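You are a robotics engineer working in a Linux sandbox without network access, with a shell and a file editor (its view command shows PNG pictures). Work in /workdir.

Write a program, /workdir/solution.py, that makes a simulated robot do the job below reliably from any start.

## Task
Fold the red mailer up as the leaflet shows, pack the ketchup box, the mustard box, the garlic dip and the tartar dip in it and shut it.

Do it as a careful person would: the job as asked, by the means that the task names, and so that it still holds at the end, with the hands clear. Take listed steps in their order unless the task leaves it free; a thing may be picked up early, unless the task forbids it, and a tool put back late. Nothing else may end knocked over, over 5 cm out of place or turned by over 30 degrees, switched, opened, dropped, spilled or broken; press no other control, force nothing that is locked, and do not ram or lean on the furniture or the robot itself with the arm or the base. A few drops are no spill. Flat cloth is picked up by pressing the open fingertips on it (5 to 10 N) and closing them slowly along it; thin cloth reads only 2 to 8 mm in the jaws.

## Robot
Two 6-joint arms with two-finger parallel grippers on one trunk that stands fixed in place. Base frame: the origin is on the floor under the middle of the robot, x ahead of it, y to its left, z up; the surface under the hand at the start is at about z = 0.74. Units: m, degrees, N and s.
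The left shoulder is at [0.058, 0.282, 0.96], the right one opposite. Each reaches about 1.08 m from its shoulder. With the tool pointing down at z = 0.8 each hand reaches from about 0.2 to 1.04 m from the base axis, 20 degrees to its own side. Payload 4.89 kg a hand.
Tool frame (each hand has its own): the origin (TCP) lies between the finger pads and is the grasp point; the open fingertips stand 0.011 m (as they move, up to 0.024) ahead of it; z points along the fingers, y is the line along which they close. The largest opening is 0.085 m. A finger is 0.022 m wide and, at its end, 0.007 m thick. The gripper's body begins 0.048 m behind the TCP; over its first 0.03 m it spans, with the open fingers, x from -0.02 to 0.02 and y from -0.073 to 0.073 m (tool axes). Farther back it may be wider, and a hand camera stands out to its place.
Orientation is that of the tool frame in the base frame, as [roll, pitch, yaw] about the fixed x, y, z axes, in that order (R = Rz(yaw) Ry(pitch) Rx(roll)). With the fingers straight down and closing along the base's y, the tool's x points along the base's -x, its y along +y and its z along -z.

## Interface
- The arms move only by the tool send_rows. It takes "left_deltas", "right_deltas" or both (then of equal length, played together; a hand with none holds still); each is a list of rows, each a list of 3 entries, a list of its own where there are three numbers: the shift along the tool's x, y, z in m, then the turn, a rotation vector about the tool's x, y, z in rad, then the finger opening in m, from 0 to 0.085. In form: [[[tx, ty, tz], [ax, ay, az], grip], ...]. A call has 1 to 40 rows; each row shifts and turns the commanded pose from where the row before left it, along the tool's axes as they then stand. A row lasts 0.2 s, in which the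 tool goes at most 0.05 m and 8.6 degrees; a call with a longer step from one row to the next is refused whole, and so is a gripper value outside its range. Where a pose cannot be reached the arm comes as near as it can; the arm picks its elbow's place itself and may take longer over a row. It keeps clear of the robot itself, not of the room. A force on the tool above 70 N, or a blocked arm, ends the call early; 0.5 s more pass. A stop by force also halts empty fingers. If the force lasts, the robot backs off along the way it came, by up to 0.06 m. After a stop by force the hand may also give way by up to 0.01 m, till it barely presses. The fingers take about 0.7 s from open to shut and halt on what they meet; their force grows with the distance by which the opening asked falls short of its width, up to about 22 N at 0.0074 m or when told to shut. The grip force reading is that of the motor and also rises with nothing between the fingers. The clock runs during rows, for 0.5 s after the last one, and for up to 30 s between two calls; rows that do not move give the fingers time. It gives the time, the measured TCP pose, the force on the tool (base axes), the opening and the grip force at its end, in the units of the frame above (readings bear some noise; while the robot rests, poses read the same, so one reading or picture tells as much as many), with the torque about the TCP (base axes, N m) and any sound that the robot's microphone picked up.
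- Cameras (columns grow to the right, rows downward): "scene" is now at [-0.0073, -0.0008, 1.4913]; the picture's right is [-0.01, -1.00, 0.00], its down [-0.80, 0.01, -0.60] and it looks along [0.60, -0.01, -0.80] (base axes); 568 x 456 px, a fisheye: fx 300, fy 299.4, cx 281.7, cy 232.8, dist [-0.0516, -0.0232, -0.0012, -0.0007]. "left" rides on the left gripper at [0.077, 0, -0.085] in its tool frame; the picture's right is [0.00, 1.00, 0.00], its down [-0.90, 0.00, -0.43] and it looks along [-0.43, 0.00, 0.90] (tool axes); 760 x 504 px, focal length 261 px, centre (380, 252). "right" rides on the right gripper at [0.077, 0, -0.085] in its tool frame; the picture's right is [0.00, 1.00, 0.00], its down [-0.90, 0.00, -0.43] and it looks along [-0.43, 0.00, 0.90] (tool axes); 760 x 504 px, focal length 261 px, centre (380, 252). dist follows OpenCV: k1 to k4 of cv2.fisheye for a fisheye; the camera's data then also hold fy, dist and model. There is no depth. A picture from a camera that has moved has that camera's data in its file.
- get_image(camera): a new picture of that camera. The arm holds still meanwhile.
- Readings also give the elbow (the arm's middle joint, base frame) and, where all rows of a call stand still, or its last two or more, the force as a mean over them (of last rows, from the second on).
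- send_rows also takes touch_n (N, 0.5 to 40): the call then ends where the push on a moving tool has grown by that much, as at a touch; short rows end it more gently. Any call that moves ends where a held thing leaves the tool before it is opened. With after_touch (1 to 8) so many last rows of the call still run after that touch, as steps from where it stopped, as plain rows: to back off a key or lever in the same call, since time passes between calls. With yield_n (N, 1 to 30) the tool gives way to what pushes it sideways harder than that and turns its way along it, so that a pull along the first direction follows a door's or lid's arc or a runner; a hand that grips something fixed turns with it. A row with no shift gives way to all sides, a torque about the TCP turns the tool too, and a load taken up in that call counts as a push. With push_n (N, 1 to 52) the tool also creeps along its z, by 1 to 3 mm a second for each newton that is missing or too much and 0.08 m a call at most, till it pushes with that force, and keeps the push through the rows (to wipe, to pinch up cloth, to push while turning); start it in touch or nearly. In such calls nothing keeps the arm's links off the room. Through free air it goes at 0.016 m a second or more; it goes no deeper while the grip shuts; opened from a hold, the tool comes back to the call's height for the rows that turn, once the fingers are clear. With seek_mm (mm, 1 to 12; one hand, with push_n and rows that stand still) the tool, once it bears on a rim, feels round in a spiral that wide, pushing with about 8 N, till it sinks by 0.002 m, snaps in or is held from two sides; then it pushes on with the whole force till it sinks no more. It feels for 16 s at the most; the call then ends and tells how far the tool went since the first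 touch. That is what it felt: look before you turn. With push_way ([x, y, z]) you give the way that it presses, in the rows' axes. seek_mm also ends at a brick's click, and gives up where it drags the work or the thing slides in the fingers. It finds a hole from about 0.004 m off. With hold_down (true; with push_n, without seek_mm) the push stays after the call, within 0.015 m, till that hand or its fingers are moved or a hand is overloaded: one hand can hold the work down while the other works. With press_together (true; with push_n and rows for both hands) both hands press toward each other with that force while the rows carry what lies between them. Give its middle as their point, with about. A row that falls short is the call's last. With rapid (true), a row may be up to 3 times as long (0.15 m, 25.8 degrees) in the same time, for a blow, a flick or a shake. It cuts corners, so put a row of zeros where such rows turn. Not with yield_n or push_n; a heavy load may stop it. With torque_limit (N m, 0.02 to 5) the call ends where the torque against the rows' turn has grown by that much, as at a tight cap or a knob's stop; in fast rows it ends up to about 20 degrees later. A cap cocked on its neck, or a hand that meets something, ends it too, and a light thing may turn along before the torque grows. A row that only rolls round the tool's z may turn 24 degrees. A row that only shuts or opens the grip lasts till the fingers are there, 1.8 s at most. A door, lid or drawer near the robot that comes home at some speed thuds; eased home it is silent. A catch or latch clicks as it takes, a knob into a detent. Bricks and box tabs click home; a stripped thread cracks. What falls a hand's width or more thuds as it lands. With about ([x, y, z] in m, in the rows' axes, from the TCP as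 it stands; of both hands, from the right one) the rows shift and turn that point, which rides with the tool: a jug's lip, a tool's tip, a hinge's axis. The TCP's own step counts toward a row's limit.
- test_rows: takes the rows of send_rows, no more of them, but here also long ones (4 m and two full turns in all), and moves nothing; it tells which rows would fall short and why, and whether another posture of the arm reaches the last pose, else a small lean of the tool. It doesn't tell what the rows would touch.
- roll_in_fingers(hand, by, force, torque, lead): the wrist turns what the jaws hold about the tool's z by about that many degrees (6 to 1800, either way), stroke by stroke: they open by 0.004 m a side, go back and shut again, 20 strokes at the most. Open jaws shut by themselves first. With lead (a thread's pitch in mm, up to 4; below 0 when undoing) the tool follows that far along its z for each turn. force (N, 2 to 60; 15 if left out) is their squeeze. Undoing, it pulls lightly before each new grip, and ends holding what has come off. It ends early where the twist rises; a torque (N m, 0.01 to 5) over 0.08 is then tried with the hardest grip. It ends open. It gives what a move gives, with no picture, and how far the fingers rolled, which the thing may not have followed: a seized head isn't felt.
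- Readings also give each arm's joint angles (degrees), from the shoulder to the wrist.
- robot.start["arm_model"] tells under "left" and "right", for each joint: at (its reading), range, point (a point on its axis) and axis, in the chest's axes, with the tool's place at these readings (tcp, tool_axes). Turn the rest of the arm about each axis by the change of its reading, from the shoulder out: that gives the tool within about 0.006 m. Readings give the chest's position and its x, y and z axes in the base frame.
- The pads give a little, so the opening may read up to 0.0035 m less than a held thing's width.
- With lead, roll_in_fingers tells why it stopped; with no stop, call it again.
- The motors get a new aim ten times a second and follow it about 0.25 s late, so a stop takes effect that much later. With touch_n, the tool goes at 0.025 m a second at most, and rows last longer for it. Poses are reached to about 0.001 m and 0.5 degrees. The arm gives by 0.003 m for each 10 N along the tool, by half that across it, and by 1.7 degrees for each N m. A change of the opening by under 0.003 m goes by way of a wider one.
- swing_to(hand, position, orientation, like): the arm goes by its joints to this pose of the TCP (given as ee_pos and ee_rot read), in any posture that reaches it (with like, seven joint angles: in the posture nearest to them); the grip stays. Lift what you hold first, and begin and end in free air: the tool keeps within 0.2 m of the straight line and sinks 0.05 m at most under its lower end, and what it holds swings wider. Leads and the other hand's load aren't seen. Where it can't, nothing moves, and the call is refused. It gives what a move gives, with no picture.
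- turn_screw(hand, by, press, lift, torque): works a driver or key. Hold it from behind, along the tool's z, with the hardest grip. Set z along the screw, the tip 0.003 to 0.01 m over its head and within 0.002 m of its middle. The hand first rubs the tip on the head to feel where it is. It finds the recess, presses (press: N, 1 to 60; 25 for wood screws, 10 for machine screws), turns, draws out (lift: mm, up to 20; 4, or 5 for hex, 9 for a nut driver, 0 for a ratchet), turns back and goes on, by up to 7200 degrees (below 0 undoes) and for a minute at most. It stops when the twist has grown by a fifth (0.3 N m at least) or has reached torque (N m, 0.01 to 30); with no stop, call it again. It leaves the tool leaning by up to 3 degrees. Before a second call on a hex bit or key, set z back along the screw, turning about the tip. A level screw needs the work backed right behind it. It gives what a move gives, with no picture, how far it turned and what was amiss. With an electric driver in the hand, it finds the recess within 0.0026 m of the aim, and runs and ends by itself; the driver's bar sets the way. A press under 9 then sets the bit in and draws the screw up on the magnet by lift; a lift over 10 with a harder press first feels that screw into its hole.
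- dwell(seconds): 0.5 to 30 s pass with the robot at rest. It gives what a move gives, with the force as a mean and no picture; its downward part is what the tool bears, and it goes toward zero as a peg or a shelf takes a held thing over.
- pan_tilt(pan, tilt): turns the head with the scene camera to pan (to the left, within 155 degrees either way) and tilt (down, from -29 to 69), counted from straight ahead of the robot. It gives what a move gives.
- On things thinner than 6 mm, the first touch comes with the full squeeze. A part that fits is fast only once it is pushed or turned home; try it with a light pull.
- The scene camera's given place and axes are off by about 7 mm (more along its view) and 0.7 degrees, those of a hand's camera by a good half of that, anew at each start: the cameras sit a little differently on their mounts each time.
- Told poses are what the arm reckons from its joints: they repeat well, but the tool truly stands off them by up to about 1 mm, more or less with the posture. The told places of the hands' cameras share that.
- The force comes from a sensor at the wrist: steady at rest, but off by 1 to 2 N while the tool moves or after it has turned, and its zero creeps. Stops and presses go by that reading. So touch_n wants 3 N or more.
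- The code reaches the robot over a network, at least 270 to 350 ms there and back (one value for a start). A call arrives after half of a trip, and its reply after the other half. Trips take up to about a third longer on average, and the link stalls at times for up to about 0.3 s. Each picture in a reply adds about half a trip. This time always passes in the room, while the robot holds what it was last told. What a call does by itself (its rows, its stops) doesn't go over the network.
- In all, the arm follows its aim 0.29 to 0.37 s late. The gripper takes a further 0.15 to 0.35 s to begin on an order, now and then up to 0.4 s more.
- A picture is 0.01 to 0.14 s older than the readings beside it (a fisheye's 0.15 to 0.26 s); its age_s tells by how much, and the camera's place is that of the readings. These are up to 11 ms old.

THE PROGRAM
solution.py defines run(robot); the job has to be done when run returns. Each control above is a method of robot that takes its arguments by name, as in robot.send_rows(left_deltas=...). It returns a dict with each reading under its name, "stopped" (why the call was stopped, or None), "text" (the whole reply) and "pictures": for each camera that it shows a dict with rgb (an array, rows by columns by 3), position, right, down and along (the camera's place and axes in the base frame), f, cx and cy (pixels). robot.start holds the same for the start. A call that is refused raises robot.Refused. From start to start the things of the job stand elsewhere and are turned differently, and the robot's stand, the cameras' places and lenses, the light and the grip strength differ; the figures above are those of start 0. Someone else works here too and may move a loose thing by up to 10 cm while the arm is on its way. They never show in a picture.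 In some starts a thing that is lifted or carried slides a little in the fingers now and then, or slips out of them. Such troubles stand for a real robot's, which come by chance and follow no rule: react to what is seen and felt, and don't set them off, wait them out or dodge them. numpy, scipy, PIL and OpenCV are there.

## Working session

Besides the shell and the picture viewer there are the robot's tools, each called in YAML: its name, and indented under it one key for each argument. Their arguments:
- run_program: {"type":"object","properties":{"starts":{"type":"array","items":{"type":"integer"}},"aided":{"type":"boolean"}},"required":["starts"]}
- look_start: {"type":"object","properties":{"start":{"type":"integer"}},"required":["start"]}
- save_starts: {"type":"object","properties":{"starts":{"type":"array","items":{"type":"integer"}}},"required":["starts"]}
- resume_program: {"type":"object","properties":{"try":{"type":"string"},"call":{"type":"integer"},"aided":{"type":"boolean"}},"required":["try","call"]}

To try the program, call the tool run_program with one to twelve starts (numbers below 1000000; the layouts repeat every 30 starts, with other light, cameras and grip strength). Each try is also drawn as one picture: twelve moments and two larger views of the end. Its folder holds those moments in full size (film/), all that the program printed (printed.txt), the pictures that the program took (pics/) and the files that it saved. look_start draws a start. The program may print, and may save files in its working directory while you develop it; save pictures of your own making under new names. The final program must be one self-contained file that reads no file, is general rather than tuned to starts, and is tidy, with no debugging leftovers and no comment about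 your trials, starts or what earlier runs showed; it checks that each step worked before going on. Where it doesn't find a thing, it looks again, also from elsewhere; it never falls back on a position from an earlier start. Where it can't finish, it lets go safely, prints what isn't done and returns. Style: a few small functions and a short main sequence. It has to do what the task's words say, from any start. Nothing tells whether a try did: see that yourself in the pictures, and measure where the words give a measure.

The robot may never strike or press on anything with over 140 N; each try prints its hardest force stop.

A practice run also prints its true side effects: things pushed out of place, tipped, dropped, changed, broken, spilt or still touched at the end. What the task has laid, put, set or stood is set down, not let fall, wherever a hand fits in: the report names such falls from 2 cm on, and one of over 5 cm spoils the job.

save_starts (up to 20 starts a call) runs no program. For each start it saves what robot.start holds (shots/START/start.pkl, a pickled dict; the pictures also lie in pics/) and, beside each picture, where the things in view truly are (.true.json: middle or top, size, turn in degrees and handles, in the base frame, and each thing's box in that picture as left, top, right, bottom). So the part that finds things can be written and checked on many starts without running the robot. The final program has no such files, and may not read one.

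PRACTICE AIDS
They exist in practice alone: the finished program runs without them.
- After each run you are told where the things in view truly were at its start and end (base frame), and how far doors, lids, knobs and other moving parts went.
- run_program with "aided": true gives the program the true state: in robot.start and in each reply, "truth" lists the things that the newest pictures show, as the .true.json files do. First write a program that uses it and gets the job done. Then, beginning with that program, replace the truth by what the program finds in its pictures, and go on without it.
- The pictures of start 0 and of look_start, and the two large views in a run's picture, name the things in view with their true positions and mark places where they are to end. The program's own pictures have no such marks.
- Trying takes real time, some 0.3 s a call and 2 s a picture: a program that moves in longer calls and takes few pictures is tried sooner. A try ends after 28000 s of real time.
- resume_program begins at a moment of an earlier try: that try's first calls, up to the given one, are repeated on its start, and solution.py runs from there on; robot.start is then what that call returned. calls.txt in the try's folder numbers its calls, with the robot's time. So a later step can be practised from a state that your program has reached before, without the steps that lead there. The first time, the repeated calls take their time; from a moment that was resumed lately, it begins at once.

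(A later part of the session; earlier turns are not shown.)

View /workdir/pics/a.png

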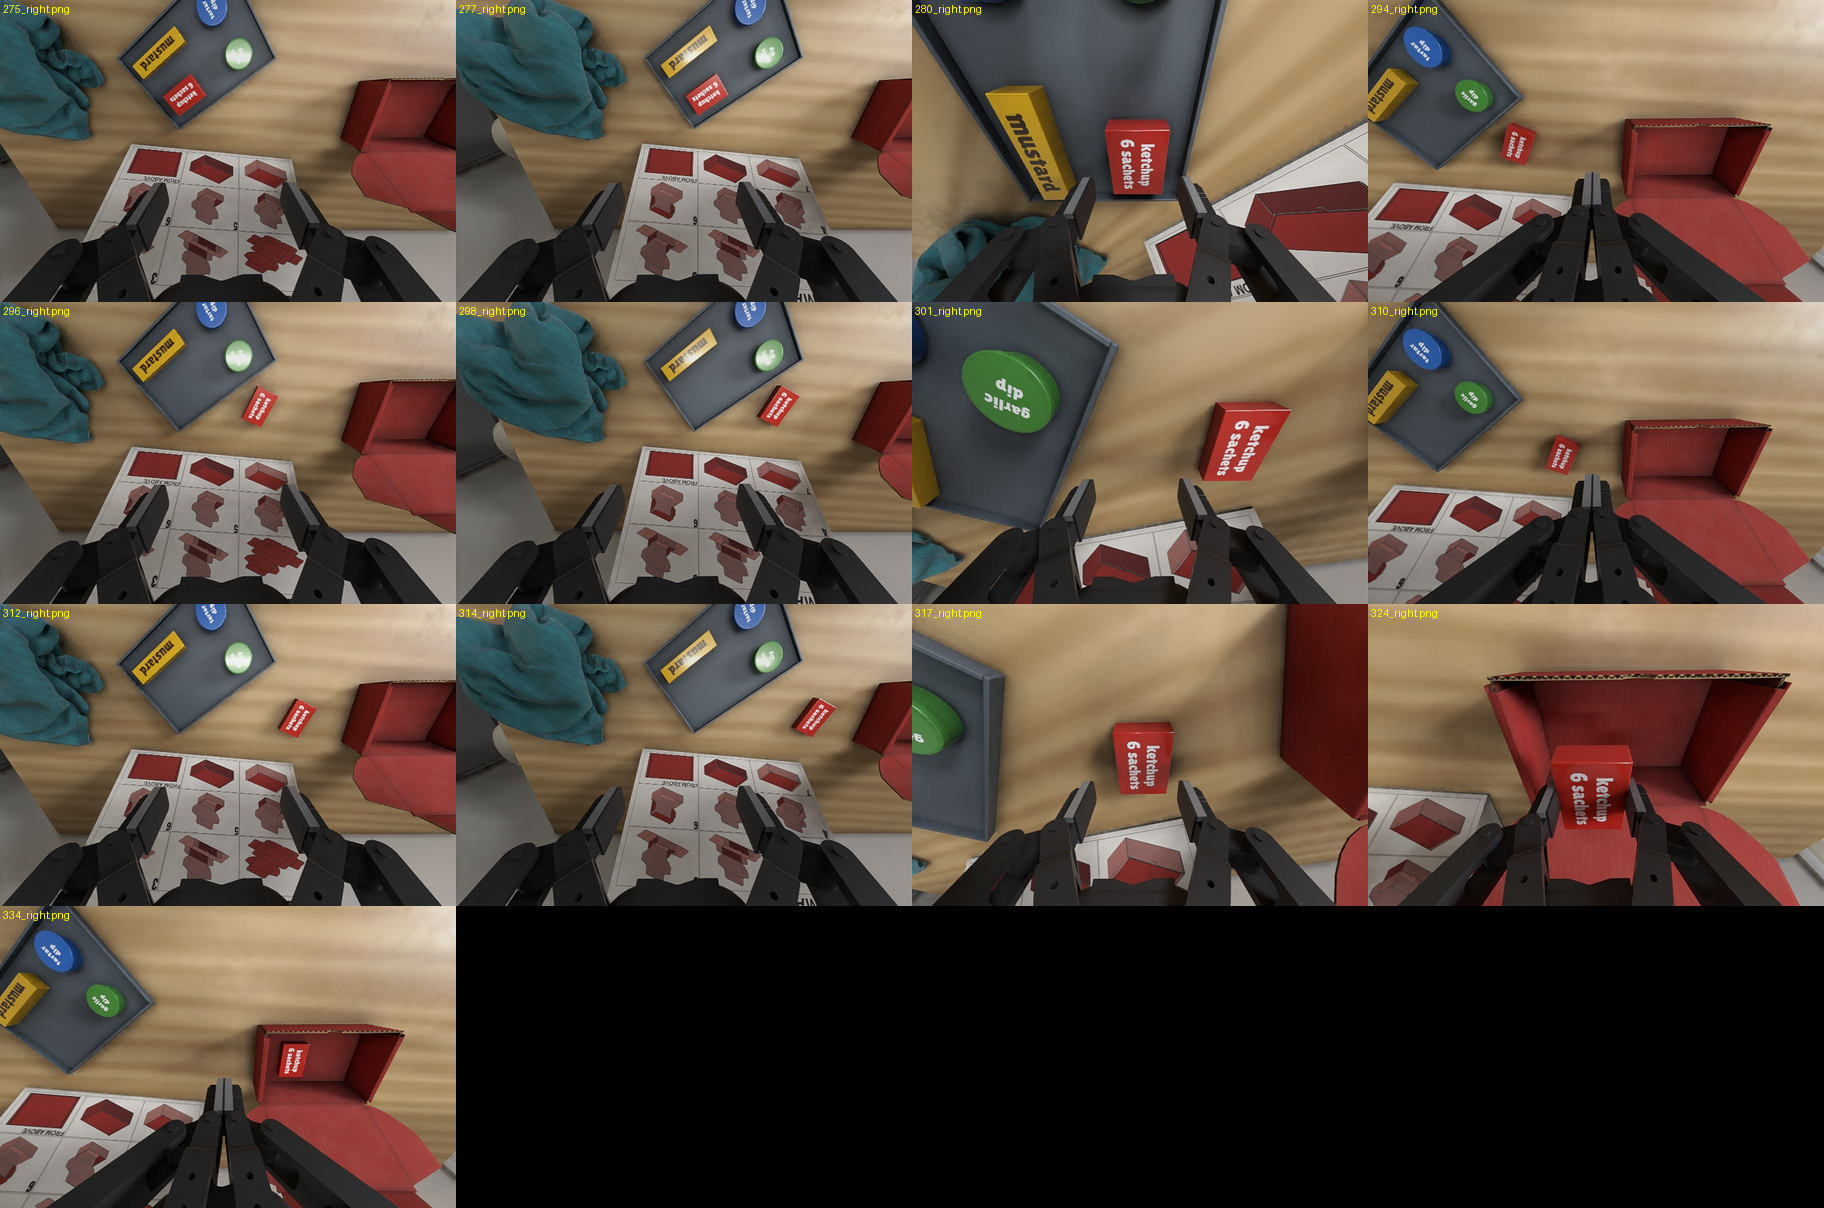

